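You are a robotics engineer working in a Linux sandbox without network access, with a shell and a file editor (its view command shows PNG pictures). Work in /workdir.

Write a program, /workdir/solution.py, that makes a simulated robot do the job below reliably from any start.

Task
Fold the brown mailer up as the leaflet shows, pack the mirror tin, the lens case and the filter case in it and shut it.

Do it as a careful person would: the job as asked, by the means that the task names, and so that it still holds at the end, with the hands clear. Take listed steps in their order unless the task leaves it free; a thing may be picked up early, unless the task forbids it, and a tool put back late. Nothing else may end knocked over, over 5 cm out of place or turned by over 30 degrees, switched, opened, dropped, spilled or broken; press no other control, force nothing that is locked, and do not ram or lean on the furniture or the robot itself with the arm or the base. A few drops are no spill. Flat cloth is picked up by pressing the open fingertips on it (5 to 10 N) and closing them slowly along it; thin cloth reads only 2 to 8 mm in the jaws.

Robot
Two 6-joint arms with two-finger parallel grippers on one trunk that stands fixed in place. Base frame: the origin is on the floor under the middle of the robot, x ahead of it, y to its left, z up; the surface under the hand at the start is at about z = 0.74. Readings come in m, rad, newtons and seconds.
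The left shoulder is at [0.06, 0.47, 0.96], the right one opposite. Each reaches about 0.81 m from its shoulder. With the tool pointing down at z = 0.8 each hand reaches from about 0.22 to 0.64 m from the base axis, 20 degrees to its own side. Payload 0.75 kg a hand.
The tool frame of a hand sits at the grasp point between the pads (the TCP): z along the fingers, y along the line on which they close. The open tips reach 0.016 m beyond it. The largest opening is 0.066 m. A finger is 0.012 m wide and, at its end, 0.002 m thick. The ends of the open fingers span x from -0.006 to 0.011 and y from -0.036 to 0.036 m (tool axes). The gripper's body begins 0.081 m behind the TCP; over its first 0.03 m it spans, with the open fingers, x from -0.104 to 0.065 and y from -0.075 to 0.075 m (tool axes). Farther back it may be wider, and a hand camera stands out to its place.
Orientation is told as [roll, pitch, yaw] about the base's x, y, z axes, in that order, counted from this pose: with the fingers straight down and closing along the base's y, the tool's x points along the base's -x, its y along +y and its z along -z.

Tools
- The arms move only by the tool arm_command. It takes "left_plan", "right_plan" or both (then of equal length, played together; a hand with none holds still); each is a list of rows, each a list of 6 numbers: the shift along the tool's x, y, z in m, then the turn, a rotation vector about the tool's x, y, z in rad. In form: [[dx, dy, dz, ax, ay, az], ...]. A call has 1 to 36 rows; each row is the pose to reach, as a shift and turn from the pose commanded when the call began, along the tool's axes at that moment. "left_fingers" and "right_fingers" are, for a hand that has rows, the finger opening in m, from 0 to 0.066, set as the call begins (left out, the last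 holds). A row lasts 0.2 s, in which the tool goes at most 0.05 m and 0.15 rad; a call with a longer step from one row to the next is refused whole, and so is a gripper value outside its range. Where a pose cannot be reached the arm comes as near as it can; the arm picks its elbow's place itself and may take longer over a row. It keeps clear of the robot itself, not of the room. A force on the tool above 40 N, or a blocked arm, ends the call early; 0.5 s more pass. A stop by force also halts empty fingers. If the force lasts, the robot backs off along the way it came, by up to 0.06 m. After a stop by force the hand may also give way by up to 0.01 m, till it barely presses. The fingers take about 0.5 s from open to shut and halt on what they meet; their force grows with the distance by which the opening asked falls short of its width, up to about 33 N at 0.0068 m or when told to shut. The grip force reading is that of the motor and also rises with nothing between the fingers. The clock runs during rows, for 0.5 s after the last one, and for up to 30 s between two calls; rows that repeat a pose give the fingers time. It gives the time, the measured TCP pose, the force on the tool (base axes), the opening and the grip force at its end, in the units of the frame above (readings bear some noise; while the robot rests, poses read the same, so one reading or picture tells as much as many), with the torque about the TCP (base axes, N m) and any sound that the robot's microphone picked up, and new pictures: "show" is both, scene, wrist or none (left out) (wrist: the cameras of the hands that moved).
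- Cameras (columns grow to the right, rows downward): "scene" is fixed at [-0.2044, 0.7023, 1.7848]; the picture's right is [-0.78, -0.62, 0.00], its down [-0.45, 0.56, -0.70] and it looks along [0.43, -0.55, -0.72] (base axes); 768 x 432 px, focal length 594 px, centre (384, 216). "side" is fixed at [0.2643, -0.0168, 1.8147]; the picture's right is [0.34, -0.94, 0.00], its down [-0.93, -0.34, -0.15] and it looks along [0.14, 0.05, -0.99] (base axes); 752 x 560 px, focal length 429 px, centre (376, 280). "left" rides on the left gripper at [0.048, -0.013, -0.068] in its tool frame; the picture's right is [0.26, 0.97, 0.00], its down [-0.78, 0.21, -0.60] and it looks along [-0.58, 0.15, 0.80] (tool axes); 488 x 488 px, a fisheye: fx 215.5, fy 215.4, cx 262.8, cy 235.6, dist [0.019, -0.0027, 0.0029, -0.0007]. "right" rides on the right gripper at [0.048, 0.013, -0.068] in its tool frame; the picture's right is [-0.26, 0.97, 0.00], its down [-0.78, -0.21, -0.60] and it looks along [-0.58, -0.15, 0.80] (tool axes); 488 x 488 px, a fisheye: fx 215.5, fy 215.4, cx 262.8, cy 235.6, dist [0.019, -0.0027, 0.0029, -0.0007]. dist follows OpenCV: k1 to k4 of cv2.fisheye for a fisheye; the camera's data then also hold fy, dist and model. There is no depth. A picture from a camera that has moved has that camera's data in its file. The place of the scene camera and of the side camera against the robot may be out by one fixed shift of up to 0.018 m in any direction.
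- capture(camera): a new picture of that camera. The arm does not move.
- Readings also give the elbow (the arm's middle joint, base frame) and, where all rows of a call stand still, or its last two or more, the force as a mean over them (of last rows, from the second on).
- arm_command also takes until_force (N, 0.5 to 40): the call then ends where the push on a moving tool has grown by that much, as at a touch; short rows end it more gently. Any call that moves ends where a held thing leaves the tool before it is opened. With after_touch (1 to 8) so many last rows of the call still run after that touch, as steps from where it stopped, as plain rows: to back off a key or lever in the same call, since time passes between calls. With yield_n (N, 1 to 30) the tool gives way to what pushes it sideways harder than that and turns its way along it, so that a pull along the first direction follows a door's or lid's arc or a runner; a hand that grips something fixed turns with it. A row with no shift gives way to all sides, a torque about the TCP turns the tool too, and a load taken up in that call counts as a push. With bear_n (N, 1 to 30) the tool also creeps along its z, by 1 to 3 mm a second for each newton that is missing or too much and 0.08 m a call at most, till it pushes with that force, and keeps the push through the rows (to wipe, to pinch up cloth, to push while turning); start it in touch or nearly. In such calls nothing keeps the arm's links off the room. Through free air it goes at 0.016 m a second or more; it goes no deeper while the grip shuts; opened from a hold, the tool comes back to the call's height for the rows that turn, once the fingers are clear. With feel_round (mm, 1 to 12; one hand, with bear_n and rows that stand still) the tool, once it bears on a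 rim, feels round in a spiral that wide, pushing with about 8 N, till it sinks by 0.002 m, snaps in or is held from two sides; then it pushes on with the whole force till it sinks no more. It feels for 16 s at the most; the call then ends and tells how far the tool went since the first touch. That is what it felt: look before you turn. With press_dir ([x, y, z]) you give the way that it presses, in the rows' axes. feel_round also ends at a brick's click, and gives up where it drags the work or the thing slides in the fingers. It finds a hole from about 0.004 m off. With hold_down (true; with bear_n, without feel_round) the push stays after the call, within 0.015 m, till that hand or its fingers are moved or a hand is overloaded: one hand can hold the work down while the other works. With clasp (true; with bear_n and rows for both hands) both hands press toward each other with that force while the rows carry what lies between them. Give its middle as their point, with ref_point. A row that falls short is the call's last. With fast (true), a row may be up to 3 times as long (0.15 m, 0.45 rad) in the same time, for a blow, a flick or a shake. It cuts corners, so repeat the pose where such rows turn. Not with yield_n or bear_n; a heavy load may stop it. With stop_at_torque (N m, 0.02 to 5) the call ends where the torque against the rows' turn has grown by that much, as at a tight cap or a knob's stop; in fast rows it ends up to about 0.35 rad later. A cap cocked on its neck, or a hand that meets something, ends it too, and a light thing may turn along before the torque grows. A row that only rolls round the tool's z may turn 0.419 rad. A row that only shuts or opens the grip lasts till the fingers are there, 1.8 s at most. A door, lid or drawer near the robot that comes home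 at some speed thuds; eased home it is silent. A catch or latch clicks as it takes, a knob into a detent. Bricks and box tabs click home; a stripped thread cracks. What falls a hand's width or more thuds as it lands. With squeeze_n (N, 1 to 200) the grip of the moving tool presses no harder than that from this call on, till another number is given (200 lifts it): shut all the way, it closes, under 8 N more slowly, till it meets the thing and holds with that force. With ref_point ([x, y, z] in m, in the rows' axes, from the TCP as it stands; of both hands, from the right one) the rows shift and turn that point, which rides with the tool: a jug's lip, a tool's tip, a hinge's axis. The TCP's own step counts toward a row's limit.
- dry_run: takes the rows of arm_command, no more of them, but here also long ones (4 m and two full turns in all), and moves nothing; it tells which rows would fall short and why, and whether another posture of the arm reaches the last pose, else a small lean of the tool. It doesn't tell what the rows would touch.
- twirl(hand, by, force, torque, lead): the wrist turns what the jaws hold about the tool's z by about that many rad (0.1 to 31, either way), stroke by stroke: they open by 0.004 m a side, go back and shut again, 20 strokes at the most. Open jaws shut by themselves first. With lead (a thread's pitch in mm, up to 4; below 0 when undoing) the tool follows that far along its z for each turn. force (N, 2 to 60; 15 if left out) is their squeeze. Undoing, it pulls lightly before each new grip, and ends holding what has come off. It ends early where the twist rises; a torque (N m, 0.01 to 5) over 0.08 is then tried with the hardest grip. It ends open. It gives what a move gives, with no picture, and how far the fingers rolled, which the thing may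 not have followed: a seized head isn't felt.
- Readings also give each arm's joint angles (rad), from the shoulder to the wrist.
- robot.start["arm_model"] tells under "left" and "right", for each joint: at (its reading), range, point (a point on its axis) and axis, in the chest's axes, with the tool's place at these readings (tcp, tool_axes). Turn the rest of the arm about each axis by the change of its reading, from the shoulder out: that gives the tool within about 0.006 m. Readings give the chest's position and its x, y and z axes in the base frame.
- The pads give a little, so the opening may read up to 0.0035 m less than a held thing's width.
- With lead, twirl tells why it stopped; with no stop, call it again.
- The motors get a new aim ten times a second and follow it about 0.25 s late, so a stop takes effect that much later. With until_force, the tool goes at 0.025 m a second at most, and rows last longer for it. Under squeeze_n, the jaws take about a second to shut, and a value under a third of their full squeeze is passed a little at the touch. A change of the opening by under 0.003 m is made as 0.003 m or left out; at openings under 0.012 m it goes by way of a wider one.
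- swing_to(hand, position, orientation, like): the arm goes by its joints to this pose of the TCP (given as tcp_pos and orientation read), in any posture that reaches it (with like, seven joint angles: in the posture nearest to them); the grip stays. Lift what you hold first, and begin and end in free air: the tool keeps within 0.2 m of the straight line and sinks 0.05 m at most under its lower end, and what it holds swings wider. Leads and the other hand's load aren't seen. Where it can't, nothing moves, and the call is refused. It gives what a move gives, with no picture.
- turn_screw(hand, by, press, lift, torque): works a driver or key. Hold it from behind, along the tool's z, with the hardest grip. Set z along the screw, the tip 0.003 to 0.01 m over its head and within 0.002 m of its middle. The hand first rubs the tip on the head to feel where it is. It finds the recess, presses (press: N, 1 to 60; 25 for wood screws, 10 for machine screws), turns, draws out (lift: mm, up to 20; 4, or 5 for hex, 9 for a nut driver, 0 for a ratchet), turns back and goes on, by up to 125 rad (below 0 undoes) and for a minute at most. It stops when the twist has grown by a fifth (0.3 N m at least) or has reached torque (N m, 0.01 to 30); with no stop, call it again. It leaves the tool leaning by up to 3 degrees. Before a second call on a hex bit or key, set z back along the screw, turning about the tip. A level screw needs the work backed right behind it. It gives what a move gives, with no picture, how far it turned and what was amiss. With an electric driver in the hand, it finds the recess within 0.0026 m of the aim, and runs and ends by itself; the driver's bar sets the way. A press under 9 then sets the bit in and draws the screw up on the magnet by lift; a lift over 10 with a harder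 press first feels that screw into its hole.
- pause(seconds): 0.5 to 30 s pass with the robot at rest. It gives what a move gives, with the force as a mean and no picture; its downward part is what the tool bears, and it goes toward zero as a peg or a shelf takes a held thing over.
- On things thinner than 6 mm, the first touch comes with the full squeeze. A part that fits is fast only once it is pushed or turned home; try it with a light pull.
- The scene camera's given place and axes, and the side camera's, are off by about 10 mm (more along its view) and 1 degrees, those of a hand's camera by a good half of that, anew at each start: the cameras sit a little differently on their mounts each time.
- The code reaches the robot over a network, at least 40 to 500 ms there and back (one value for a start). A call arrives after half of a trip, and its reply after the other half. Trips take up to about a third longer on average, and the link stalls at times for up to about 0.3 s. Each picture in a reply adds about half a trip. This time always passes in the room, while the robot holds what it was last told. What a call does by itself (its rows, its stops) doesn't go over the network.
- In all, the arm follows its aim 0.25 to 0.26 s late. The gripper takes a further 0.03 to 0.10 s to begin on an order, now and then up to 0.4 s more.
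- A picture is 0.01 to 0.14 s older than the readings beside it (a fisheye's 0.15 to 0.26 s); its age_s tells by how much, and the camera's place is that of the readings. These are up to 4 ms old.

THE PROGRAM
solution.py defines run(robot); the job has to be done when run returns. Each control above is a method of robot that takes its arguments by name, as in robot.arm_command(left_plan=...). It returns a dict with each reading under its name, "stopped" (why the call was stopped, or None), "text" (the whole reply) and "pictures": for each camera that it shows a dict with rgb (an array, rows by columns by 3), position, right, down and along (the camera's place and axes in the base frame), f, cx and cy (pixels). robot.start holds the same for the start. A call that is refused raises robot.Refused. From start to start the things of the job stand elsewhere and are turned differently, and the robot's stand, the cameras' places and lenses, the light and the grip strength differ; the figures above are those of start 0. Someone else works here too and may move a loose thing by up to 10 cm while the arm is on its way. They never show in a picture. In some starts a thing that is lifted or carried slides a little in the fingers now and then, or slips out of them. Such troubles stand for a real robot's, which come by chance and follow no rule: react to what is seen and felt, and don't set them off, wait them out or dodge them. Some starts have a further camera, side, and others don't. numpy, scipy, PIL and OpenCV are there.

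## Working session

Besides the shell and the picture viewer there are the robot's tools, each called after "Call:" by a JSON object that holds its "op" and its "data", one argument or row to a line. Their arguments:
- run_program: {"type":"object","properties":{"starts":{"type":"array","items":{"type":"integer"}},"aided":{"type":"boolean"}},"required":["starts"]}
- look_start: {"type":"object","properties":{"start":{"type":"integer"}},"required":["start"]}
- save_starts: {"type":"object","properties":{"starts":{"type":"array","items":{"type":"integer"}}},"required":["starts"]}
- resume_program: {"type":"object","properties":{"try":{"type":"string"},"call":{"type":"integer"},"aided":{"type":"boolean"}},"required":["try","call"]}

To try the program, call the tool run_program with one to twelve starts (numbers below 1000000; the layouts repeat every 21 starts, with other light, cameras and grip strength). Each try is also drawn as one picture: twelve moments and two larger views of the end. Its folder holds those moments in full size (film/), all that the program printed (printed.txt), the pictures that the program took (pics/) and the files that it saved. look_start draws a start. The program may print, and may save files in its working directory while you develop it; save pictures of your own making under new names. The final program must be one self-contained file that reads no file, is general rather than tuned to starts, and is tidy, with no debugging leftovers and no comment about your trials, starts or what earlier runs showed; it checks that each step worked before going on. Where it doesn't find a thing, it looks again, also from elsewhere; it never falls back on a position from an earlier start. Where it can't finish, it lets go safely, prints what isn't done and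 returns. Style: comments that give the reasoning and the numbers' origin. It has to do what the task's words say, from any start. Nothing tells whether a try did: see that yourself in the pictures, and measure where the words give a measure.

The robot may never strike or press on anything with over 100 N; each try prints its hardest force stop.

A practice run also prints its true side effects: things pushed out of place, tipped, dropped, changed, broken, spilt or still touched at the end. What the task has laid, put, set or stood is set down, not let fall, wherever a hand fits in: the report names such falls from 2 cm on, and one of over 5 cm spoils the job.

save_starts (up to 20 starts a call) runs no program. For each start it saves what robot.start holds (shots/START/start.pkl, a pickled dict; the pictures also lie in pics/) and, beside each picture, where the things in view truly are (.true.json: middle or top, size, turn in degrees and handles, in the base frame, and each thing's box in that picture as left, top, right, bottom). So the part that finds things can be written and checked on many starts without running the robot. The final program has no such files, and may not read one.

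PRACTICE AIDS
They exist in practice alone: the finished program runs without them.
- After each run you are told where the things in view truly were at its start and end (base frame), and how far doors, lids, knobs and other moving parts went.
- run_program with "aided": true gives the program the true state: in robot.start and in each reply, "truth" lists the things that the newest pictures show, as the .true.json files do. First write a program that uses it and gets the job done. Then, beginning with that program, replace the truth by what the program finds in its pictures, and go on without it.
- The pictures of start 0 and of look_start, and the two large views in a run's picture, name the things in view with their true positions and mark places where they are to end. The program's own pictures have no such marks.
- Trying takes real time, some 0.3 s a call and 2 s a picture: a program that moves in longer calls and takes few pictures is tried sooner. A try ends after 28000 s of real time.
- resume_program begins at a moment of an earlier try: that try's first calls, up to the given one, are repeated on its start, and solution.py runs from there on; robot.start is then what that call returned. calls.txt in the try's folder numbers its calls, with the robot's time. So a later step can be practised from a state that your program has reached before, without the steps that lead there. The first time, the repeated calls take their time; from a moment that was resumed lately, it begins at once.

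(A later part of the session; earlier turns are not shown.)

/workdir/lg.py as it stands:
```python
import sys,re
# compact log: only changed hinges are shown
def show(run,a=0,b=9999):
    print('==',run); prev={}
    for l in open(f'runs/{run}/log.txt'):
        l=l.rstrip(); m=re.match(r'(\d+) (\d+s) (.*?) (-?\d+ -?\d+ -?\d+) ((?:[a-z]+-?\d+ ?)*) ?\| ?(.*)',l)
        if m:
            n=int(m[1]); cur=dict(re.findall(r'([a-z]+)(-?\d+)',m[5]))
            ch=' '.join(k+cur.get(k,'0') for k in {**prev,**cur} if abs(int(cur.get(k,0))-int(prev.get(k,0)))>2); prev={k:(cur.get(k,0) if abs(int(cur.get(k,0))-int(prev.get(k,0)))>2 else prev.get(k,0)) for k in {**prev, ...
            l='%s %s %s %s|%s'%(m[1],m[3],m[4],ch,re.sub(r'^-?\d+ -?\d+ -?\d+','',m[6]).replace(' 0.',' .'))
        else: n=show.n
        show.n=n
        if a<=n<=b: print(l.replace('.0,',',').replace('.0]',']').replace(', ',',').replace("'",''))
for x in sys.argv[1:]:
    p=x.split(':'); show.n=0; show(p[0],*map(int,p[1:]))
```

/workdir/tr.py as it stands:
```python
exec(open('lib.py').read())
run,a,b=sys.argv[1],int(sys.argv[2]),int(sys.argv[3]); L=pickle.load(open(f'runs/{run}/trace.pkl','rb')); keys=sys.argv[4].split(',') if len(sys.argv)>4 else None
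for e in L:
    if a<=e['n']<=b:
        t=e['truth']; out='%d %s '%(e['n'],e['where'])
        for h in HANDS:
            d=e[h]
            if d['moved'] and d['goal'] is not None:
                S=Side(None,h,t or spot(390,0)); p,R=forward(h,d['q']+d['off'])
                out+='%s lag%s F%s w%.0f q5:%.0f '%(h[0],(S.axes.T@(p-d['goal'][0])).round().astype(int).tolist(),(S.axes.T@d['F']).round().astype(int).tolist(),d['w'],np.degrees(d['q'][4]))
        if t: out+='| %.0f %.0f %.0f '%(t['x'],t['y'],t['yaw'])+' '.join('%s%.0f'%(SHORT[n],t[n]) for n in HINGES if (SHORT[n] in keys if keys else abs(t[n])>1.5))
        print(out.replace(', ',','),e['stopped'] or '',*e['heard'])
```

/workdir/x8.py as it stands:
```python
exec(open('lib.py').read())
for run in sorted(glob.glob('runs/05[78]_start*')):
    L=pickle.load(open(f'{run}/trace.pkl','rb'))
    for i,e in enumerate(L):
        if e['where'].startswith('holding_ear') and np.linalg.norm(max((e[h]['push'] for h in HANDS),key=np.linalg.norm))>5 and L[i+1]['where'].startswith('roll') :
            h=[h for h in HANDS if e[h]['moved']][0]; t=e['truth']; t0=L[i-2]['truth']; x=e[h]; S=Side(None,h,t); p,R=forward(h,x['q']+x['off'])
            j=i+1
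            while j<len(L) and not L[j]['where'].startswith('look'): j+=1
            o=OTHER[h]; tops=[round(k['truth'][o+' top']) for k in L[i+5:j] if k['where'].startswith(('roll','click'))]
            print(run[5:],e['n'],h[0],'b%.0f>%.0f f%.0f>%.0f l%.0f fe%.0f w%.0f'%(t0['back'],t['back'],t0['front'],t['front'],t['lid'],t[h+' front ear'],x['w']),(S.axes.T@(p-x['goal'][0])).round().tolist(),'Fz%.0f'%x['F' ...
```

```bash
cd /workdir; cat src/c_model.py src/d_view.py src/e_fit.py
```

```text
# -------------------------------------------------------------------------------------------------------- the mailer

# Sizes measured on pictures of the flat blank. Its frame: the middle of the base, x to the right, y toward the lid.
CARD = 3.
HALF_LENGTH, HALF_WIDTH = 93.4, 51.5        # of the base, to its creases
WALL, OUTER, TOP, INNER = 57.7, 57.9, 7.1, 54.6     # front and back wall; the three strips of a rolled side wall
LID, TUCK, WING = 99.9, 50.6, 48.4
EAR_CREASE, WING_CREASE = 90., 82.2


def both_halves(half):
    return half + [(-x, y) for x, y in reversed(half)]


def make_panels():
    """name: (parent, a point on its crease, the way across that crease, outline), parents first."""
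    ear = [(90, 54.5), (135, 54.5), (136.8, 57), (136.8, 91.3), (111, 104.5), (90, 109.2)]
    panels = {
        'base': (None, (0, 0), (0, 0), both_halves([(93.4, -51.5), (93.4, 51.5)])),
        'front': ('base', (0, -51.5), (0, -1), both_halves([(90, -109.2), (90, -51.5)])),
        'back': ('base', (0, 51.5), (0, 1), both_halves([(90, 51.5), (90, 109.2)])),
        'lid': ('back', (0, 109.2), (0, 1), both_halves([(82.2, 109.2), (82.2, 209.1)])),
        'tuck': ('lid', (0, 209.1), (0, 1),
                 both_halves([(77, 209.1), (77, 240), (74.4, 249.7), (67.5, 256.6), (58, 259.7)]))}
    for hand in HANDS:
        m = MIRROR[hand]
        for name, parent, crease, outline in (
                ('front ear', 'front', 90, [(x, -y) for x, y in reversed(ear)]),
                ('back ear', 'back', 90, ear),
                ('wing', 'lid', 82.2, [(82.2, 110.5), (95, 114), (110, 126), (123.3, 142.5), (130.2, 160),
                                       (130.6, 170), (130, 184.3), (82.2, 201.8)]),
                ('outer', 'base', 93.4, [(93.4, -52.4), (151.3, -52.4), (151.3, 52.4), (93.4, 52.4)]),
                ('top', hand + ' outer', 151.3, [(151.3, -48.4), (158.4, -48.4), (158.4, 48.4), (151.3, 48.4)]),
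                ('inner', hand + ' top', 158.4, [(158.4, -48.4), (213, -45.2), (213, 45.2), (158.4, 48.4)])):
            panels[f'{hand} {name}'] = parent, (m * crease, 0), (m, 0), [(m * x, y) for x, y in outline][::int(m)]
    return panels


PANELS = make_panels()
HINGES, PLACE = list(PANELS)[1:], ('x', 'y', 'yaw')


def flat_mailer(x, y, yaw):
    """A mailer's state: its place on the table and the angle of each crease."""
    return dict({name: 0. for name in HINGES}, x=x, y=y, yaw=yaw)


# The angles at which a side wall's three strips come to rest: half way up, sprung open after rolling, and locked.
STRIPS = 'outer', 'top', 'inner'
HALF_UP, SPRUNG, LOCKED = (41, 10, 8), (50, 32, 72), (90, 90, 90, 90, 90)


def side_wall(hand, angles):
    """A locked wall holds its two ears square as well."""
    return {f'{hand} {name}': angle for name, angle in zip((*STRIPS, 'front ear', 'back ear'), angles)}


def on_table(place, point):
    return A([place['x'], place['y']]) + rot_z(place['yaw'])[:2, :2] @ point


def in_frame(place, points):
    return (points - [place['x'], place['y']]) @ rot_z(place['yaw'])[:2, :2]


def placed(state):
    """For each panel the turn and the shift that take its points (z = 0 in mid card) to the base frame."""
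    frames = {'base': (rot_z(state['yaw']), A([state['x'], state['y'], TABLE + CARD / 2]))}
    for name in HINGES:
        parent, crease, across, _ = PANELS[name]
        R, point = rot(A([across[1], -across[0], 0]) * np.radians(state[name])), A([*crease, 0.])
        R0, t0 = frames[parent]
        frames[name] = R0 @ R, R0 @ (point - R @ point) + t0
    return A([R for R, _ in frames.values()]), A([t for _, t in frames.values()])


def make_slabs(step=4.):
    """Each panel as the half spaces that bound it, and points along the rims of both its faces."""
    planes, rims = [], []
    for index, (_, _, _, outline) in enumerate(PANELS.values()):
        corners = A(outline, float)
        bounds = [(0, 0, 1, CARD / 2), (0, 0, -1, CARD / 2)]
        for a, b in zip(corners, np.roll(corners, -1, 0)):
            length, along = np.linalg.norm(b - a), unit(b - a)
            out = A([along[1], -along[0]])
            bounds.append((*out, 0, out @ a))
            count = max(1, int((length - 3) / step))
            for x, y in a + np.outer(1.5 + (np.arange(count) + .5) / count * (length - 3), along):
                if (abs(x) < 12 and y < -100) or (abs(x) > 210 and abs(y) < 11):
                    continue        # the thumb notch and the locking tabs are left out
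                rims += [(index, x, y, z, *along, 0, *out, 0) for z in (CARD / 2, -CARD / 2)]
        planes.append(bounds + bounds[:1] * (12 - len(bounds)))
    rims = A(rims)
    return A(planes), rims[:, 0].astype(int), rims[:, 1:4], rims[:, 4:7], rims[:, 7:10]


PLANES, RIM_PANEL, RIM_POINT, RIM_ALONG, RIM_OUT = make_slabs()


def cast(frames, eye, rays):
    """How far along each ray it first meets the card; infinite if it does not."""
    normals = np.einsum('pij,pkj->pki', frames[0], PLANES[..., :3])
    room = PLANES[..., 3] - np.einsum('pki,pi->pk', normals, eye - frames[1])
    rate = normals @ rays.T + 1e-12
    reach = room[..., None] / rate
    enter, leave = np.where(rate < 0, reach, 0).max(1), np.where(rate > 0, reach, np.inf).min(1)
    return np.where(enter < leave, enter, np.inf).min(0)


def make_loop(outline, count=24):
    """An outline with points between its corners, so that it can follow a lens's bend."""
    corners, steps = A(outline + outline[:1], float), np.arange(count) * len(outline) / count
    return np.column_stack([np.interp(steps, np.arange(len(corners)), values) for values in corners.T] + [0 * steps])


LOOPS = A([make_loop(outline) for _, _, _, outline in PANELS.values()])


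def footprint(state, to_pixel, shape):
    """The mailer's panels filled in a picture."""
    R, t = placed(state)
    mask = np.zeros(shape, np.uint8)
    for loop in np.round(to_pixel(LOOPS @ R.transpose(0, 2, 1) + t[:, None]) * 16).astype(np.int32):
        cv2.fillPoly(mask, [loop], 1, shift=4)
    return mask
# ------------------------------------------------------------------------------------------------------------ seeing

class View:
    """A picture of a hand's camera, with its colours counted from the table's so that the light's cast drops out.

    warm is log(red / blue), rosy is log(red / green), light is the log of the brightness.
    """

    def __init__(self, arm, reply):
        self.arm, self.lens = arm, reply['pictures'][arm.hand]
        self.q = np.delete(A(reply[arm.hand + '_joint angles']), 2)
        self.opening = reply[arm.hand + '_grip_width'] * 1000
        p, R = forward(arm.hand, self.q)
        u, _, v = np.linalg.svd(np.column_stack([self.lens[key] for key in ('right', 'down', 'along')]))
        self.told_mount = R.T @ (A(self.lens['position']) * 1000 - p), R.T @ u @ v
        self.locate()
        self.rgb = cv2.GaussianBlur(self.lens['rgb'].astype(np.float32), (0, 0), .7)
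        log = np.log(self.rgb + 8)
        maps = np.dstack([log[..., 0] - log[..., 2], log[..., 0] - log[..., 1], log.mean(2)])
        spots = sample(maps, self.project(grid((280, 560), (-450, 450), 10, TABLE))).reshape(-1, 3)
        spots = spots[spots[:, 2] > np.percentile(spots[:, 2], 95) - .7]
        bare = spots[abs(spots[:, 0] - np.percentile(spots[:, 0], 25)) < .1]     # card is warmer, and the lesser part
        self.maps = maps - np.median(bare, 0).astype(np.float32)

    def mount(self, change):
        return self.told_mount[0] + change[:3], rot(change[3:]) @ self.told_mount[1]

    def seat(self, offsets, change):
        (p, R), (t, M) = forward(self.arm.hand, self.q + offsets), self.mount(change)
        return p + R @ t, R @ M

    def locate(self):
        self.pose = self.seat(self.arm.offsets, self.arm.mount)

    def bend(self, angle):
        """The fisheye's radius, in focal lengths, for an angle off its axis. The polynomial holds to the corners only."""
        return angle * np.polyval([*self.lens['dist'][::-1], 1], np.minimum(angle, 1.6) ** 2)

    def project(self, points, pose=None):
        p, R = pose or self.pose
        local = (points - p) @ R
        radius = np.hypot(local[..., 0], local[..., 1]) + 1e-9
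        scale = self.bend(np.arctan2(radius, local[..., 2])) / radius
        return local[..., :2] * scale[..., None] * [self.lens['f'], self.lens['fy']] + [self.lens['cx'], self.lens['cy']]


def grid(x_range, y_range, step, z):
    x, y = np.meshgrid(np.arange(*x_range, step), np.arange(*y_range, step), indexing='ij')
    return np.dstack([x, y, np.full(x.shape, z)]).astype(float)


def sample(image, pixels):
    """The image at these pixels; outside it, a value that reads as black."""
    pixels = np.clip(pixels, -9, 9999).astype(np.float32)
    return cv2.remap(image, pixels[..., 0], pixels[..., 1], cv2.INTER_LINEAR, borderValue=(0, 0, -9))


DARK = -.95         # the black fingers and arms are darker than this against the table
WARM = .165         # halfway between the table in the card's glow and the brightest card


def find_edges(view, pixels, normals, reach, contrast):
    """The best edge along each normal, as its pixel and its strength. contrast rates the maps inside and outside."""
    steps = np.arange(-reach - 1.5, reach + 1.51, .5)
    profile = sample(view.maps, pixels[:, None] + steps[:, None] * normals[:, None])
    steps = steps[3:-3]
    strength = contrast(profile[:, :-6], profile[:, 6:]) * np.exp(-.5 * (steps / (1.5 * reach)) ** 2)
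    k, i = np.clip(strength.argmax(1), 1, len(steps) - 2), np.arange(len(pixels))
    before, best, after = strength[i, k - 1], strength[i, k], strength[i, k + 1]
    offset = steps[k] + .5 * np.clip(.5 * (before - after) / (before - 2 * best + after - 1e-9), -1, 1)
    return pixels + offset[:, None] * normals, best


def image_normals(view, pose, points, along, out):
    pixels = view.project(points, pose)
    tangent = view.project(points + .1 * along, pose) - pixels
    normals = unit(tangent[:, ::-1] * [1, -1] + 1e-12)
    return pixels, normals * np.sign(((view.project(points + .1 * out, pose) - pixels) * normals).sum(1))[:, None]


def track(match, spread, reaches):
    """Fits changes of known spread to edges that are searched anew over ever shorter reaches (px).

    match(x, reach) returns the function that gives the distances to the edges found. Gives the changes, their
    information matrix and the last distances.
    """
    x, steps = np.zeros(len(spread)), np.diag(spread) / 1000
    for reach in reaches:
        distances, scale = match(x, reach), max(.6, reach / 4)
        for _ in range(3):
            r = distances(x)
            J = np.column_stack([distances(x + step) - r for step in steps]) / np.diag(steps)
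            weights = .25 / (scale ** 2 + r ** 2)       # neighbouring points err alike, so four count as one
            information = J.T @ (J * weights[:, None]) + np.diag(spread ** -2.)
            x = x - np.linalg.solve(information, J.T @ (weights * r) + x / spread ** 2)
    return x, information, distances(x)


def rim_points(frames, which):
    return np.einsum('nij,nj->ni', frames[0][RIM_PANEL[which]], RIM_POINT[which]) + frames[1][RIM_PANEL[which]]


def outline(view, pose, frames):
    """The rim points at which the mailer ends against the background: their numbers, pixels and outward normals."""
    R, points = frames[0][RIM_PANEL], rim_points(frames, slice(None))
    rays = points - pose[0]
    out, face = np.einsum('nij,nj->ni', R, RIM_OUT), R[:, :, 2] * np.sign(RIM_POINT[:, 2:])
    which = np.flatnonzero((rays * out).sum(1) * (rays * face).sum(1) < 0)
    along = np.einsum('nij,nj->ni', R[which], RIM_ALONG[which])
    rays, aside = unit(rays[which]), unit(np.cross(rays[which], along))
    aside *= np.sign((aside * (out + face)[which]).sum(1))[:, None]
    free = np.ones(len(which), bool)
    for gap in (.02, .003):         # rad: about 4 px and 1 px
        free[free] = np.isinf(cast(frames, pose[0], (rays + gap * aside)[free]))
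    return which[free], *image_normals(view, pose, points[which[free]], along[free], aside[free])


def card_contrast(inside, outside):
    lit = (outside[..., 2] > DARK) & (inside[..., 2] > DARK - .4) & (inside[..., 0] > WARM / 2)
    return np.where(lit, inside[..., 0] - outside[..., 0], 0)


def fit_mailer(views, state, loose, slop, reaches):
    """Fits the entries of the state named in loose (name: spread) and each camera's pose (slop: mm, degrees).

    Gives the state, the cameras' poses and the share of the outline that lies on edges.
    """
    def unpack(x):
        poses = [(view.pose[0] + c[:3], rot(c[3:]) @ view.pose[1])
                 for view, c in zip(views, x[len(loose):].reshape(-1, 6))]
        return dict(state, **{name: state[name] + change for name, change in zip(loose, x)}), poses

    def match(x, reach):
        now, poses = unpack(x)
        frames, found = placed(now), []
        seen.clear()
        for view, pose in zip(views, poses):
            which, pixels, normals = outline(view, pose, frames)
            edges, strength = find_edges(view, pixels, normals, reach, card_contrast)
            good = strength > .1
            found.append((which[good], edges[good], normals[good]))
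            seen.append(np.sum(sample(view.maps, (pixels + 2 * normals)[None])[..., 2] > DARK))

        def distances(x):
            now, poses = unpack(x)
            frames = placed(now)
            return np.concatenate([((view.project(rim_points(frames, which), pose) - edges) * normals).sum(1)
                                   for view, pose, (which, edges, normals) in zip(views, poses, found)])
        return distances

    seen = []
    spread = A([*loose.values()] + ([slop[0]] * 3 + [np.radians(slop[1])] * 3) * len(views), float)
    x, _, distances = track(match, spread, reaches)
    return *unpack(x), np.sum(abs(distances) < 1.2) / max(sum(seen), 60)


def follow_mailer(views, before, changes, far=False):
    """The mailer after a step that was to make these changes, and the share of its outline that lies on edges.

    First its silhouette is moved till it covers the most card, then its outline is fitted. far searches the table.
    """
    expected, loose = dict(before, **changes), {'front', 'back', 'lid', 'tuck'} | set(changes) & set(HINGES)
    cards = []
    for view in views:
        warm, _, light = np.moveaxis(view.maps, -1, 0)
        # What is dark and not warm may be a finger in front of the card, so it counts for nothing.
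        cards.append(np.clip((warm - WARM) / .05, -1. * (light > DARK + .35), 1) * (light > 2 * DARK))

    def merit(state):
        """In pixels. A crease leaves its expected angle only for more than the model's faults could gain."""
        doubt = sum(min(abs(state[name] - expected[name]), 40) * 3 if name in loose else 200 * (state[name] != expected[name])
                    for name in HINGES)
        return sum(card[footprint(state, view.project, card.shape) > 0].sum() for view, card in zip(views, cards)) - doubt

    def moved(state, **shifts):
        return dict(state, **{name: state[name] + shift for name, shift in shifts.items()})

    def climb(state, steps, names):
        best = merit(state)
        for step in steps:
            last = None
            while best != last:
                last = best
                for name, sign in product(names, (1, -1)):
                    trial = moved(state, **{name: sign * step / (2 if name == 'yaw' else 1)})
                    best, state = max((best, state), (merit(trial), trial), key=lambda pair: pair[0])
        return state

    def settle(state):
        for options in [[side_wall(hand, angles) for angles in (HALF_UP, SPRUNG, LOCKED)] for hand in HANDS] + [
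                [{name: angle} for angle in range(-20, 101, 12)] for name in HINGES]:
            state = max([state] + [dict(state, **option) for option in options], key=merit)
        # An outer wall stands only if the inner one is hooked over the ears.
        held = {name: angle for hand in HANDS if state[hand + ' outer'] > 75 for name, angle in side_wall(hand, LOCKED).items()}
        spreads = {name: 5 if name in loose or state[name] != expected[name] else 1 for name in HINGES if name not in held}
        state = climb(dict(state, **held), (6, 2), [*PLACE, *(name for name in spreads if spreads[name] > 1)])
        state, _, share = fit_mailer(views, state, dict(spreads, x=6, y=6, yaw=3), (1.5, .4), (8, 5, 3, 3))
        return state, share

    guesses = [expected, before]
    if far:
        shifts = product(range(-120, 121, 40), range(-160, 161, 40), range(-60, 61, 20))
        guesses = sorted((moved(guess, x=x, y=y, yaw=yaw) for (x, y, yaw), guess in product(shifts, guesses)), key=merit)[-8:]
    guesses = sorted((climb(guess, (24, 10, 4), PLACE) for guess in guesses), key=merit)
    return max(map(settle, guesses[-3 if far else -1:]), key=lambda found: found[1])


def finger_edges(opening):
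    """Points on the fingers' straight edges (tool axes), the edges' directions, and the way out of the finger."""
    points, along, out = [], [], []
    for side in (-1, 1):
        # The tip's end, the pad's far edge and the back's near edge, with y counted from the pad's tip.
        for a, b, stops in (((8.5, -.2, 16), (-1.2, -.2, 16), np.linspace(.25, .75, 6)),
                            ((-1.2, -.2, 16), (-17.2, 4.1, -30), np.linspace(.06, 1, 14)),
                            ((15.9, 17, -20), (8.5, 1.8, 16), np.linspace(.2, .92, 12))):
            a, b = ((A(end) + [0, opening / 2, 0]) * [1, side, 1] for end in (a, b))
            for u in stops:
                points.append(a + (b - a) * u)
                along.append(unit(b - a))
                out.append(side)
    return A(points), A(along), A(out)


def fit_mount(views):
    """Where the camera truly sits on its hand, from the fingers' outlines: the change and its information matrix."""
    points, along, side = finger_edges(OPEN)

    def match(x, reach):
        found = []
        for view in views:
            pixels = view.project(points, view.mount(x))
            tangent = view.project(points + .1 * along, view.mount(x)) - pixels
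            normals = unit(tangent[:, ::-1] * [-1, 1]) * side[:, None]
            edges, strength = find_edges(view, pixels, normals, reach, lambda inside, outside: np.where(
                inside[..., 2] < DARK / 2, np.exp(outside[..., 2]) - np.exp(inside[..., 2]), 0))
            found.append((edges, normals * (strength > .2)[:, None] / np.sqrt(len(views))))
        return lambda x: np.concatenate([((view.project(points, view.mount(x)) - edges) * normals).sum(1)
                                         for view, (edges, normals) in zip(views, found)])

    return track(match, A([5.] * 3 + [.007] * 3), (35, 30, 20, 12, 8, 5, 3, 3))[:2]


def calibrate(arms, mounts, sightings, places):
    """Finds the joints' offsets, the cameras' mounts and the blank's places that explain all sightings together.

    A sighting is (view, number of the blank's place, the camera's pose in the blank's frame). Gives the places and
    each sighting's miss in mm.
    """
    def misses(x):
        out = []
        for view, number, (p_seen, R_seen) in sightings:
            own, (px, py, yaw) = x[12 * HANDS.index(view.arm.hand):][:12], x[24 + 3 * number:][:3]
            p, R = view.seat(own[:6], own[6:])
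            R_blank = R @ R_seen.T
            out.append(np.r_[p - R_blank @ p_seen - [px, py, TABLE], rot_vector(R_blank @ rot_z(-yaw)) * 250])
        return A(out)

    def residuals(x):
        # The offsets' spread is the told 2 to 6 degrees of the hand, most of which lies in the light wrist.
        priors = [np.r_[own[:6] / A([.015, .015, .015, .04, .04, .04]),
                        np.linalg.cholesky(mounts[hand][1]).T @ (own[6:] - mounts[hand][0])]
                  for hand, own in zip(HANDS, x[:24].reshape(2, 12))]
        return np.concatenate([misses(x).ravel(), *priors, (x[24:] - np.ravel(places)) / 100])

    start = np.concatenate([np.r_[arms[hand].offsets, arms[hand].mount] for hand in HANDS] + [np.ravel(places)])
    x = least_squares(residuals, start, x_scale='jac', loss='soft_l1', f_scale=2).x
    for hand, own in zip(HANDS, x[:24].reshape(2, 12)):
        arms[hand].offsets, arms[hand].mount = own[:6], own[6:]
    return x[24:].reshape(-1, 3), np.linalg.norm(misses(x), axis=1)


class Plan:
    """The table from above, put together from views."""
    X, Y = (60, 820), (-620, 720)

    def __init__(self, views, step, height, dark=DARK):
        self.step, self.points = step, grid(self.X, self.Y, step, TABLE + height)
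        self.layers = A([sample(view.maps, view.project(self.points)) for view in views])
        # The view that spends most pixels on a cell counts by far the most. Those by a finger are of no sure colour.
        rays = A([view.pose[0] - self.points for view in views])
        self.weights = (1e5 * rays[..., 2] / np.linalg.norm(rays, axis=-1) ** 3) ** 2 * A(
            [cv2.erode((layer[..., 2] > dark).astype(np.uint8), np.ones((3, 3))) for layer in self.layers])

    def mean(self, feature):
        """A feature of the colours, over the views that see each cell; 0 where none does."""
        return ((feature(*np.moveaxis(self.layers, -1, 0)) * self.weights).sum(0)
                / (self.weights.sum(0) + 1e-12)).astype(np.float32)

    def cell(self, points):
        """Column and row."""
        return (points[..., 1::-1] - [self.Y[0], self.X[0]]) / self.step

    def best(self, scores):
        """The best of {turn: map of scores}, as x, y, turn, score."""
        turn = max(scores, key=lambda turn: scores[turn].max())
        i = np.unravel_index(scores[turn].argmax(), scores[turn].shape)
        return *self.points[i][:2], turn, scores[turn][i]


def find_blank(views):
    """The flat blank at any place and turn, or None."""
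    plan = Plan(views, 5, CARD)
    card = plan.mean(lambda warm, rosy, light: np.clip((warm - WARM) / .05, -1, 1))
    scores = {}
    for yaw in range(-180, 180, 4):
        shape = footprint(flat_mailer(0, 0, yaw), lambda p: p[..., 1::-1] / plan.step + 56, (113, 113))
        scores[yaw] = cv2.filter2D(card, -1, shape / shape.sum(), borderType=cv2.BORDER_CONSTANT)
    x, y, yaw, score = plan.best(scores)
    return flat_mailer(x, y, yaw) if score > .45 else None


# Length, width, whether round, the height at which its colour shows, and that colour as a number from 0 to 1.
# The cases are coloured all over; the tin's bright side mirrors the table, so only its grey top stands out.
THINGS = {
    'lens case': (46, 46, False, 8, lambda warm, rosy, light: np.clip((-warm - .35) / .4, 0, 1)),
    'filter case': (58, 40, False, 8, lambda warm, rosy, light: np.clip((rosy - .3) / .3, 0, 1)),
    'mirror tin': (50, 50, True, 16, lambda warm, rosy, light: np.clip(-warm / .14, 0, 1) * (abs(rosy) < .25))}
THING_HEIGHT = 16.


def find_thing(name, views, allowed, packed=False):
    """x, y and the direction of the thing's length, or None. allowed tells at which points it may lie."""
    length, width, disc, height, colour = THINGS[name]
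    plan = Plan(views, 2, height + CARD * packed, DARK - 1.5 * packed)      # it is dark between the walls
    plan.layers[..., 0] -= WARM * packed        # and the ground is card there
    own, foreign = plan.mean(colour), 1 - plan.mean(lambda *c: 1 - colour(*c))
    cases = plan.mean(lambda *c: THINGS['lens case'][4](*c) + THINGS['filter case'][4](*c))
    # Its colour has to end at its edge. A case has a white label, and the tin is not to be taken for that.
    u, v = np.moveaxis(grid((-50, 51), (-50, 51), plan.step, 0)[..., :2], -1, 0)
    scores, allowed = {}, allowed(plan.points[..., :2])
    for turn in [0] if disc else range(0, 90 if length == width else 180, 3):
        c, s = cs(turn)
        edge = np.hypot(u, v) - length / 2 if disc else np.maximum(abs(u * c + v * s) - length / 2,
                                                                   abs(v * c - u * s) - width / 2)
        body = np.clip(.5 - edge / 2, 0, 1) * (edge > (-99 if disc else -7))
        ring, label = np.clip(.5 + edge / 2, 0, 1) * (edge < 12), 1. * (edge < (0 if disc else -14))
        scores[turn] = (cv2.filter2D(own, -1, body / body.sum()) - cv2.filter2D(foreign, -1, ring / ring.sum())
                        - cv2.filter2D(cases, -1, label / label.sum()) * (4 if disc else .5)) * allowed
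    x, y, turn, score = plan.best(scores)
    return A([x, y, turn]) if score > .25 else None
```

```bash
cd /workdir; python3 lg.py 059_start4:60:420 059_start1:130:330; diff <(sed -n '/^def holding_ear/,/^def lid_point/p;/^def roll_side/,/^def lock_side/p' src_058/g_fold.py) <(sed -n '/^def holding_ear/,/^def lid_point/p;/^def roll_side/,/^def lock_side/p' src/g_fold.py)
```

```text
== 059_start4
64 drag l 336 -31 -32 |
69 drag r 321 -17 -59 |
74 drag r 319 -1 -84 |
79 drag r 315 0 -88 |
  lens16 [1,-4,-1] 0.47
  filt16 [1,-2,2] 0.60
  mirr16 [-1,-1,-110] 0.68
98 survey 24 0.7 1.1 315 0 -88 |
109 crease_wing r 314 0 -88 rw15|
121 lift_back r 315 1 -88 b40|  .9
133 fold_back r 315 0 -88 b85 l10|
138 drag r 385 2 -90 |
148 crease_front r 389 3 -91 b78 f12|
158 lift_front r 392 3 -89 f44|
169 fold_front r 396 2 -88 f92 lfe-27 rfe-27|
185 fold_ear r 396 2 -88 f84 rfe95|
201 fold_ear r 396 0 -89 b73 l7 rbe95|
217 fold_ear l 396 0 -89 lfe95|
233 fold_ear l 395 1 -88 rw12 b76 lbe95|
248 lean_lid r 391 -1 -91 rw0 b83 l-11|
265 crease_side r 391 -2 -90 b80 f89 rt9 ri4|
282 lift_side r 391 0 -89 rt12 ro41|
310 roll_side r 398 0 -91 b86 rfe89 rbe88 lbe89 rt39 ri68 ro52| lbe+6 .91
338 roll_side r 402 -1 -92 f86 rt36 ri71| lbe+5
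366 roll_side r 408 -3 -93 rt39| lbe+6 rt+5
394 roll_side r 413 -4 -94 | lbe+5
406 carry l 389 3 -89 b80 f90| lbe+5
== 059_start1
131 crease_front r 383 4 -92 b77 f12|
141 lift_front r 385 4 -90 f44|
152 fold_front r 386 2 -90 f87 lfe-9 rfe-9|
168 fold_ear r 387 1 -89 f82 rfe95|
184 fold_ear r 386 0 -90 b73 l7 rbe95|
200 fold_ear l 387 1 -91 lfe96|
216 fold_ear l 386 2 -90 rw13 lbe94|
231 lean_lid r 384 0 -92 rw-3 b82 l-14|
248 crease_side r 387 3 -92 rw0 b79 f87 rt5 ri8|
265 lift_side r 388 6 -91 ro43| ri-4 .92
293 roll_side r 391 7 -90 b89 f84 rfe90 rbe89 lbe90 rt80 ri100 ro90| lbe+5 rt+10 ri-10
302 seat_side r 391 6 -90 f88 rt95 ri85| lbe+5 rt-5 ri+5
319 crease_side l 392 8 -91 lt10 li8| lbe+5 ri+5
5c5
<         return G.tip(A([EAR_CREASE, HALF_WIDTH, CARD / 2]) + lean @ [0, -32, 20], lean @ rot_x(30) @ aim(0, 90, -90), 0,
---
>         return G.tip(A([EAR_CREASE, HALF_WIDTH, CARD / 2]) + lean @ [0, -26, 26], lean @ rot_x(30) @ aim(0, 90, -90), 0,
22,25c22,24
<     outer, top, inner = (mailer[f'{F.hand} {strip}'] for strip in STRIPS)
< 
<     def at(outer, least_top, least_inner, *arguments):
<         return on_inner(F, outer, max(top - 4, least_top), max(inner - 4, least_inner), *arguments)
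---
>     def on_outer(angle):
>         x, z = A([HALF_LENGTH, CARD / 2]) + 50 * A(cs(angle)) + 2 * A(cs(angle - 90))
>         return F.tip([x, -12, z], aim(4, max(angle - 30, 27), 90), -15)
26a26,34
>     outer, top, inner = (mailer[f'{F.hand} {strip}'] for strip in STRIPS)
>     if top + inner < 60:
>         # The push is close to the narrow top strip, so that this is folded too and not only the inner wall.
>         opening, first = 40, on_inner(F, min(outer - 10, 45), 3, 15, 17, 40, 40)
>         rising = [on_inner(F, angle, 5, 20, 17, slope, 40, 1.5) for angle, slope in ((45, 43), (60, 53), (75, 68), (91, 80))]
>         rolling = (35, 28, 85), (60, 34, 88), (85, 42, 90)
>     else:       # once it has been rolled, the inner wall lies too flat to stand the outer one up by
>         opening, first = 30, on_outer(outer - 14)
>         rising, rolling = [on_outer(angle) for angle in (60, 75, 91)], [(85, 42, 90)]
29,30c37
<         first = at(min(outer - 10, 45), 3, 15, 17, 40, 40)
<         F.go(backed(first, 50, 30), 40, travel=True)
---
>         F.go(backed(first, 50, 30 if top + inner < 60 else 0), opening, travel=True)
32,34c39,40
<         # The push is close to the narrow top strip, so that this is folded too and not only the inner wall.
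<         F.go([at(angle, 5, 20, 17, slope, 40, 1.5) for angle, slope in ((45, 43), (60, 53), (75, 68), (91, 80))], step=8)
<         F.go([at(91, *angles, 18, slope, 40, 2, 2) for *angles, slope in ((35, 28, 85), (60, 34, 88), (85, 42, 90))], step=5)
---
>         F.go(rising, step=8)
>         F.go([on_inner(F, 91, *angles, 18, slope, opening, 2, 2) for *angles, slope in rolling], step=5)
```

```bash
cd /workdir; sed -i "s/runs\/05\[78\]_start/runs\/05[789]_start/" x8.py; python3 x8.py; python3 tr.py 059_start4 283 304 b,f,l,ro,rt,ri,rfe,rbe;  python3 tr.py 059_start1 266 288 b,f,l,ro,rt,ri,rfe,rbe
```

```text
057_start1 299 l b78>84 f90>90 l-3 fe96 w2 [1.0, 3.0, 3.0] Fz21 [73, 72, 72, 72, 74, 75, 76, 76, 75, 74, 74] 
057_start1 337 l b82>85 f90>91 l-2 fe96 w2 [-0.0, 4.0, 5.0] Fz20 [] 
057_start2 247 l b79>85 f89>90 l-2 fe94 w2 [0.0, 4.0, 4.0] Fz17 [71, 75, 76, 76, 80, 80, 80] click
057_start2 300 r b88>89 f90>90 l-1 fe90 w8 [2.0, 2.0, 1.0] Fz5 [72, 74, 75, 73, 72, 77, 80, 80, 80] click
057_start4 276 l b78>82 f89>90 l-3 fe96 w2 [0.0, 6.0, 4.0] Fz17 [70, 68, 68, 70, 71, 72, 73, 73, 74, 74, 74] 
057_start4 304 l b82>83 f86>87 l-2 fe97 w2 [-0.0, 5.0, 4.0] Fz20 [] 
057_start4 370 r b89>89 f89>89 l-2 fe90 w8 [-0.0, 3.0, 2.0] Fz14 [72, 73, 74, 74, 72, 77, 78, 78, 80, 80, 80] click
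057_start5 239 l b78>83 f88>89 l-2 fe96 w2 [0.0, 5.0, 3.0] Fz15 [72, 72, 72, 71, 73, 74, 77, 80, 79, 79] click
057_start5 295 r b89>89 f90>90 l-1 fe90 w8 [1.0, 2.0, -0.0] Fz18 [72, 75, 75, 75, 71, 76, 80, 80, 80] click
057_start6 242 l b79>84 f89>90 l-2 fe92 w2 [-1.0, 5.0, 2.0] Fz15 [70, 71, 71, 71, 73, 74, 75, 75, 76, 76, 76] 
057_start6 270 l b82>91 f84>84 l-1 fe91 w2 [0.0, 1.0, -1.0] Fz15 [] 
057_start6 288 l b90>91 f84>84 l-1 fe91 w2 [0.0, 0.0, -0.0] Fz15 [] 
057_start6 306 l b91>91 f84>84 l-1 fe91 w2 [-1.0, 1.0, 1.0] Fz17 [] 
057_start6 324 l b91>91 f84>84 l-1 fe91 w2 [1.0, -0.0, -0.0] Fz4 [] 
057_start7 272 l b79>83 f89>91 l-5 fe80 w2 [2.0, 6.0, 4.0] Fz20 [71, 72, 73, 72, 80, 79, 79] click
057_start7 325 r b88>88 f89>89 l-5 fe90 w8 [1.0, 3.0, 0.0] Fz10 [72, 74, 75, 70, 72, 75, 76, 76, 78, 78, 78] 
058_start10 251 l b75>81 f89>90 l-2 fe95 w2 [-0.0, 6.0, 4.0] Fz16 [70, 66, 66, 69, 70, 70, 72, 51, 43] 
058_start10 284 l b83>82 f88>89 l-1 fe95 w2 [-1.0, 6.0, 5.0] Fz21 [] 
058_start10 314 l b80>82 f90>91 l-1 fe94 w2 [-0.0, 7.0, 5.0] Fz21 [70, 78, 80, 81, 91, 91, 91] click
058_start10 375 r b89>89 f90>90 l-1 fe90 w8 [-0.0, 3.0, 1.0] Fz19 [72, 77, 77, 77, 86, 86, 86] click
058_start12 330 l b79>85 f89>91 l1 fe73 w2 [1.0, 4.0, 2.0] Fz18 [72, 75, 76, 76, 86, 86, 86] click
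058_start12 391 r b89>89 f89>89 l1 fe89 w8 [2.0, 0.0, -1.0] Fz7 [71, 76, 76, 81, 91, 90, 90] click
058_start13 272 l b79>84 f89>90 l-4 fe76 w2 [0.0, 3.0, 3.0] Fz17 [71, 71, 71, 71, 72, 73, 74, 74, 74] 
058_start13 335 r b88>88 f89>89 l-4 fe90 w8 [-1.0, 2.0, 2.0] Fz15 [71, 70, 70, 69, 80, 80, 80] click
058_start14 335 l b79>86 f90>91 l-1 fe68 w2 [3.0, 3.0, 3.0] Fz14 [69, 62, 62, 65, 65, 66, 66, 46, 39] 
058_start14 361 l b81>85 f89>90 l-1 fe68 w2 [3.0, 4.0, 3.0] Fz12 [47, 77, 77, 70, 72, 70, 70, 70, 65, 54] 
058_start14 402 l b81>87 f90>91 l-0 fe69 w2 [2.0, 4.0, 2.0] Fz19 [96, 95, 86, 82, 82, 78, 70, 74, 66] 
058_start14 428 l b82>86 f90>91 l-0 fe70 w2 [2.0, 3.0, 2.0] Fz20 [70, 75, 75, 71, 71, 73, 74, 77, 80] 
058_start14 501 r b89>89 f89>89 l-1 fe90 w8 [0.0, 2.0, -0.0] Fz11 [71, 74, 75, 74, 71, 76, 79, 79, 79] 
058_start16 295 l b77>84 f89>90 l-5 fe80 w2 [3.0, 3.0, 2.0] Fz22 [71, 71, 72, 71, 72, 73, 74, 74, 74] 
058_start16 358 r b88>88 f90>90 l-5 fe90 w8 [0.0, 2.0, 0.0] Fz16 [74, 70, 70, 70, 81, 81, 81] click
058_start17 264 l b63>92 f89>89 l-2 fe92 w2 [1.0, 1.0, -1.0] Fz14 [6, 6, 6, 6, 6, 6, 6, 6, 6] 
058_start17 320 l b63>93 f89>89 l-2 fe91 w2 [0.0, 0.0, -2.0] Fz14 [5, 5, 5, 5, 5, 5, 5, 5, 5] 
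058_start17 376 l b63>91 f89>89 l-2 fe90 w2 [1.0, -0.0, -1.0] Fz13 [5, 5, 5, 5, 5, 5, 5, 5, 5] 
058_start17 432 l b63>90 f90>90 l-2 fe90 w2 [2.0, 1.0, -2.0] Fz12 [5, 5, 5, 5, 5, 5, 5, 5, 5] 
058_start17 488 l b64>92 f89>89 l-2 fe90 w2 [0.0, 0.0, -2.0] Fz13 [6, 6, 6, 6, 6, 6, 6, 6, 6] 
058_start8 326 l b78>78 f89>93 l-2 fe92 w0 [5.0, 1.0, -6.0] Fz10 [61, 53, 52, 59, 60, 61, 61, 41, 34] 
058_start9 234 l b79>82 f89>90 l-2 fe96 w2 [0.0, 5.0, 4.0] Fz18 [71, 69, 69, 71, 72, 73, 74, 73, 73] 
058_start9 312 r b89>89 f90>90 l-2 fe89 w8 [0.0, 1.0, 2.0] Fz6 [70, 75, 75, 74, 71, 77, 80, 80, 80] click
059_start1 269 l b78>90 f87>87 l-14 fe96 w2 [2.0, 2.0, -0.0] Fz7 [72, 74, 75, 71, 73, 76, 79, 80, 80] 
059_start1 340 r b89>89 f89>89 l-14 fe89 w8 [2.0, 2.0, -0.0] Fz5 [77, 75, 75, 74, 72, 76, 79, 79, 79] 
059_start12 297 l b78>91 f89>89 l-10 fe94 w2 [0.0, 0.0, -0.0] Fz14 [66, 60, 59, 62, 63, 64, 66, 43, 38] 
059_start12 325 l b82>91 f85>85 l-10 fe94 w2 [-0.0, 1.0, -0.0] Fz8 [55, 54, 54, 60, 61, 62, 64, 41, 38] 
059_start12 353 l b82>90 f85>85 l-10 fe94 w2 [1.0, 0.0, -1.0] Fz6 [59, 54, 54, 60, 61, 62, 64, 42, 37] 
059_start12 381 l b82>90 f85>85 l-10 fe94 w2 [1.0, 1.0, -1.0] Fz5 [59, 55, 54, 60, 61, 62, 64, 38, 38] 
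059_start12 421 l b80>90 f89>89 l-10 fe93 w2 [0.0, 1.0, 1.0] Fz8 [59, 55, 55, 60, 61, 62, 64, 41, 38] 
059_start16 299 l b78>92 f89>89 l-10 fe95 w2 [1.0, 0.0, -2.0] Fz10 [50, 52, 50, 59, 60, 61, 62, 35, 34] 
059_start16 327 l b81>91 f87>87 l-9 fe95 w2 [1.0, -0.0, -1.0] Fz7 [58, 52, 52, 59, 60, 61, 62, 40, 35] 
059_start16 355 l b82>90 f85>85 l-9 fe94 w2 [1.0, 1.0, -0.0] Fz4 [58, 53, 52, 59, 60, 61, 62, 35, 35] 
059_start16 383 l b81>90 f85>85 l-9 fe94 w2 [2.0, -1.0, -1.0] Fz5 [59, 52, 52, 59, 60, 61, 62, 36, 35] 
059_start16 423 l b79>90 f89>89 l-9 fe94 w2 [2.0, -0.0, -0.0] Fz5 [58, 52, 51, 59, 60, 61, 61, 36, 35] 
059_start18 274 l b80>93 f90>90 l-3 fe96 w2 [-0.0, -1.0, -2.0] Fz13 [69, 62, 60, 64, 64, 64, 65, 45, 39] 
059_start18 302 l b83>93 f86>86 l-4 fe95 w2 [0.0, -0.0, -1.0] Fz9 [58, 56, 56, 62, 62, 62, 63, 45, 39] 
059_start18 330 l b83>92 f84>84 l-3 fe95 w2 [0.0, 0.0, -0.0] Fz7 [58, 56, 56, 60, 60, 62, 62, 43, 39] 
059_start18 358 l b83>90 f84>84 l-3 fe95 w2 [1.0, 0.0, -1.0] Fz4 [60, 57, 56, 60, 61, 61, 62, 43, 38] 
059_start18 398 l b80>92 f90>90 l-3 fe95 w2 [2.0, -0.0, -3.0] Fz6 [59, 57, 56, 60, 61, 61, 62, 45, 39] 
059_start19 302 l b80>90 f89>89 l-12 fe94 w2 [1.0, 1.0, 1.0] Fz8 [70, 75, 75, 72, 71, 73, 75, 76, 76] 
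059_start19 373 r b89>89 f90>90 l-11 fe90 w8 [1.0, 4.0, 2.0] Fz12 [74, 75, 75, 75, 71, 75, 77, 77, 77] 
059_start20 294 l b79>90 f89>89 l-8 fe94 w2 [3.0, 1.0, -1.0] Fz5 [71, 76, 77, 77, 87, 86, 86] click
059_start20 363 r b89>89 f90>90 l-8 fe89 w8 [0.0, 2.0, 1.0] Fz10 [72, 75, 75, 75, 71, 76, 78, 78, 78] 
059_start4 286 l b79>92 f90>90 l-11 fe95 w2 [2.0, -0.0, -2.0] Fz7 [69, 63, 60, 64, 64, 65, 66, 46, 39] 
059_start4 314 l b83>91 f87>87 l-10 fe94 w2 [1.0, 1.0, -2.0] Fz4 [61, 60, 57, 61, 61, 63, 65, 41, 36] 
059_start4 342 l b83>90 f86>86 l-10 fe94 w2 [1.0, 1.0, -0.0] Fz6 [60, 57, 57, 61, 62, 62, 64, 45, 39] 
059_start4 370 l b83>90 f84>84 l-10 fe94 w2 [1.0, 0.0, 0.0] Fz8 [61, 57, 57, 61, 61, 62, 64, 44, 39] 
059_start4 410 l b80>91 f90>90 l-10 fe94 w2 [1.0, 1.0, -0.0] Fz9 [56, 57, 56, 60, 61, 62, 64, 44, 39] 
059_start6 298 l b79>91 f89>89 l-14 fe94 w2 [2.0, 0.0, -1.0] Fz6 [70, 65, 64, 67, 68, 68, 70, 48, 41] 
059_start6 326 l b82>91 f85>85 l-14 fe93 w2 [-0.0, 1.0, -0.0] Fz8 [41, 41, 41, 41, 41, 41, 41, 41, 41] 
059_start6 366 l b79>91 f90>90 l-14 fe93 w2 [3.0, -1.0, -1.0] Fz7 [40, 40, 40, 40, 40, 40, 40, 40, 40] 
059_start6 394 l b81>91 f83>83 l-14 fe93 w2 [2.0, 0.0, -2.0] Fz3 [41, 41, 41, 41, 41, 41, 41, 41, 41] 
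059_start6 422 l b80>90 f82>82 l-14 fe93 w2 [2.0, -0.0, -0.0] Fz4 [63, 61, 61, 64, 64, 65, 66, 40, 40] 
059_start7 274 l b80>93 f89>89 l-3 fe94 w2 [2.0, -1.0, -2.0] Fz12 [69, 62, 62, 65, 65, 66, 67, 46, 39] 
059_start7 302 l b83>93 f85>85 l-4 fe94 w2 [2.0, 1.0, -2.0] Fz11 [48, 58, 56, 56, 60, 61, 62, 62, 44, 39] 
059_start7 335 l b83>93 f84>84 l-3 fe94 w2 [1.0, 1.0, -1.0] Fz9 [42, 56, 56, 56, 60, 61, 62, 62, 43, 38] 
059_start7 368 l b83>93 f84>84 l-3 fe94 w2 [1.0, -1.0, -1.0] Fz7 [58, 56, 56, 60, 61, 62, 62, 43, 38] 
059_start7 408 l b81>91 f89>89 l-3 fe93 w2 [1.0, -1.0, -1.0] Fz7 [58, 56, 56, 60, 61, 61, 62, 41, 38] 
059_start8 284 l b80>93 f89>89 l-2 fe94 w2 [2.0, 0.0, -2.0] Fz14 [65, 59, 58, 61, 61, 62, 63, 42, 37] 
059_start8 312 l b84>93 f85>86 l-2 fe93 w2 [1.0, -1.0, -3.0] Fz17 [55, 55, 54, 60, 60, 61, 62, 41, 36] 
059_start8 340 l b84>93 f85>85 l-2 fe92 w2 [1.0, 0.0, -2.0] Fz13 [57, 55, 54, 60, 60, 61, 62, 41, 36] 
059_start8 368 l b84>93 f84>84 l-2 fe92 w2 [2.0, -0.0, -3.0] Fz6 [43, 56, 54, 54, 59, 60, 61, 62, 41, 36] 
059_start8 401 l b84>91 f84>84 l-2 fe90 w2 [0.0, 0.0, -1.0] Fz4 [58, 54, 54, 60, 60, 61, 62, 41, 36] 
283 holding_ear:1177 l lag[1,2,0] F[5,-2,1] w30 q5:51 | 391 0 -89 f90 b79 l-11 rfe94 rbe95 ro41 rt12 ri6 
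284 holding_ear:1178 l lag[1,-1,0] F[3,-3,1] w30 q5:44 | 391 0 -89 f90 b79 l-11 rfe94 rbe95 ro41 rt12 ri6 
285 holding_ear:1179 l lag[0,1,-1] F[2,-1,2] w2 q5:43 | 393 1 -89 f90 b79 l-11 rfe94 rbe95 ro41 rt12 ri6 
286 holding_ear:1180 l lag[2,0,-2] F[-3,4,7] w2 q5:37 | 394 2 -88 f90 b92 l-11 rfe94 rbe95 ro41 rt12 ri6 
287 roll_side:1268 r lag[-1,0,0] F[-1,0,2] w40 q5:47 | 394 2 -88 f90 b92 l-11 rfe94 rbe95 ro41 rt12 ri6 
288 roll_side:1269 r lag[0,2,1] F[1,-2,2] w40 q5:44 | 394 2 -88 f90 b92 l-11 rfe94 rbe95 ro41 rt12 ri6 
289 roll_side:1270 r lag[1,1,1] F[4,-1,0] w40 q5:29 | 394 2 -88 f90 b92 l-11 rfe94 rbe95 ro90 rt14 ri6 
290 roll_side:1271 r lag[-1,3,5] F[2,-2,7] w40 q5:41 | 394 2 -88 f90 b92 l-11 rfe94 rbe95 ro90 rt66 ri60 
291 roll_side:1275 r lag[-1,1,4] F[3,-3,4] w36 q5:42 | 394 2 -88 f90 b92 l-11 rfe94 rbe95 ro90 rt68 ri72 
292 roll_side:1275 r lag[-1,2,2] F[-2,0,3] w33 q5:40 | 394 2 -88 f90 b92 l-11 rfe94 rbe95 ro90 rt70 ri84 
293 roll_side:1275 r lag[-2,2,2] F[-1,-1,5] w33 q5:39 | 394 2 -88 f90 b92 l-11 rfe94 rbe95 ro90 rt71 ri89 
294 roll_side:1276 r lag[-1,2,3] F[-2,0,1] w9 q5:38 | 394 2 -88 f88 b92 l-11 rfe90 rbe90 ro90 rt69 ri111 
295 holding_ear:1182 l lag[1,-1,-2] F[4,-2,1] w2 q5:38 | 394 1 -88 f88 b92 l-11 rfe90 rbe90 ro90 rt69 ri111 
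296 holding_ear:1183 l lag[-1,1,0] F[1,0,-3] w30 q5:38 | 396 0 -89 f88 b92 l-11 rfe90 rbe90 ro90 rt69 ri111 
297 holding_ear:1184 l lag[0,2,1] F[-3,3,-1] w30 q5:30 | 397 0 -89 f88 b91 l-11 rfe90 rbe90 ro90 rt69 ri111 
298 roll_side:1277 r lag[0,2,2] F[1,-1,2] w16 q5:39 | 397 2 -90 f88 b90 l-11 rfe90 rbe90 ro90 rt63 ri111 
299 click_home:1292 r lag[0,1,1] F[0,1,-4] w20 q5:43 | 395 -5 -89 f88 b90 l-11 rfe90 rbe89 ro89 rt60 ri106 
300 click_home:1293 r lag[1,1,-1] F[-3,2,0] w9 q5:42 | 398 -2 -91 f87 b90 l-11 rfe90 rbe90 ro90 rt64 ri116 
301 click_home:1295 r lag[2,0,-5] F[3,-2,2] w8 q5:53 | 396 -6 -91 f87 b90 l-11 rfe90 rbe90 ro90 rt64 ri115 
302 click_home:1295 r lag[1,1,-2] F[5,-2,4] w9 q5:60 | 397 -5 -90 f87 b90 l-11 rfe90 rbe90 ro90 rt65 ri115 
303 click_home:1295 r lag[-2,4,5] F[8,-4,11] w10 q5:68 | 399 -3 -89 f87 b90 l-11 rfe90 rbe90 ro90 rt66 ri114 
304 click_home:1299 r lag[2,1,-4] F[-2,0,1] w66 q5:68 | 396 -12 -89 f87 b86 l-10 rfe89 rbe89 ro84 rt46 ri89 
266 holding_ear:1177 l lag[2,-3,-2] F[4,-3,0] w30 q5:50 | 388 6 -91 f87 b78 l-14 rfe95 rbe94 ro43 rt7 ri10 
267 holding_ear:1178 l lag[-1,0,0] F[4,-3,1] w30 q5:44 | 388 6 -91 f87 b78 l-14 rfe95 rbe94 ro43 rt7 ri10 
268 holding_ear:1179 l lag[1,2,-1] F[-4,3,0] w2 q5:44 | 389 7 -91 f87 b78 l-14 rfe95 rbe94 ro43 rt7 ri10 
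269 holding_ear:1180 l lag[2,2,0] F[-4,5,7] w2 q5:37 | 390 8 -91 f87 b90 l-14 rfe95 rbe94 ro43 rt7 ri10 
270 roll_side:1268 r lag[-2,0,1] F[0,1,2] w40 q5:44 | 390 8 -90 f87 b90 l-14 rfe95 rbe94 ro43 rt7 ri10 
271 roll_side:1269 r lag[1,2,0] F[1,-3,2] w40 q5:41 | 390 8 -90 f87 b90 l-14 rfe95 rbe94 ro42 rt7 ri10 
272 roll_side:1270 r lag[-1,1,0] F[6,-3,1] w40 q5:29 | 389 8 -91 f87 b90 l-14 rfe95 rbe94 ro91 rt10 ri11 
273 roll_side:1271 r lag[-1,1,2] F[4,-2,7] w40 q5:42 | 389 8 -90 f87 b90 l-14 rfe95 rbe94 ro91 rt99 ri25 
274 roll_side:1275 r lag[-3,0,3] F[3,-3,4] w36 q5:42 | 389 7 -90 f87 b90 l-14 rfe94 rbe94 ro90 rt99 ri36 
275 roll_side:1275 r lag[-2,1,2] F[-2,0,4] w33 q5:40 | 389 7 -90 f87 b90 l-14 rfe93 rbe94 ro90 rt99 ri50 
276 roll_side:1275 r lag[-2,1,2] F[-2,0,4] w33 q5:39 | 389 7 -90 f87 b90 l-14 rfe93 rbe94 ro90 rt99 ri58 
277 roll_side:1276 r lag[-2,1,3] F[-2,1,-1] w14 q5:38 | 388 5 -89 f87 b90 l-14 rfe90 rbe89 ro89 rt72 ri101 
278 holding_ear:1182 l lag[1,0,0] F[5,-3,1] w2 q5:38 | 390 6 -90 f87 b90 l-14 rfe90 rbe90 ro90 rt72 ri108 
279 holding_ear:1183 l lag[1,0,-1] F[-4,2,-1] w30 q5:38 | 391 6 -90 f87 b90 l-14 rfe90 rbe90 ro90 rt72 ri108 
280 holding_ear:1184 l lag[-4,1,-1] F[-2,3,-1] w30 q5:31 | 391 6 -91 f87 b90 l-14 rfe90 rbe90 ro90 rt72 ri108 
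281 roll_side:1277 r lag[0,0,1] F[5,-2,2] w20 q5:39 | 390 4 -91 f87 b89 l-14 rfe90 rbe89 ro89 rt74 ri94 
282 click_home:1292 r lag[1,0,-3] F[0,0,-3] w20 q5:43 | 388 0 -91 f86 b89 l-14 rfe89 rbe89 ro89 rt75 ri92 
283 click_home:1293 r lag[1,-1,-3] F[-4,2,-1] w12 q5:42 | 388 1 -91 f85 b89 l-14 rfe89 rbe89 ro90 rt71 ri104 
284 click_home:1295 r lag[3,-2,-7] F[4,-2,0] w9 q5:53 | 389 0 -92 f85 b89 l-14 rfe90 rbe90 ro90 rt73 ri108 
285 click_home:1295 r lag[2,-1,-6] F[7,-2,2] w9 q5:61 | 390 0 -91 f85 b89 l-14 rfe90 rbe90 ro90 rt76 ri105 
286 click_home:1295 r lag[-1,1,1] F[6,-2,9] w11 q5:69 | 391 2 -91 f85 b89 l-14 rfe90 rbe90 ro90 rt79 ri101 
287 click_home:1299 r lag[2,-1,-1] F[2,-1,2] w66 q5:69 | 391 7 -90 f84 b89 l-14 rfe90 rbe89 ro90 rt80 ri100 
288 click_home:1300 r lag[0,-1,-2] F[-4,2,-1] w66 q5:42 | 391 7 -90 f84 b89 l-14 rfe90 rbe89 ro90 rt80 ri100 
```

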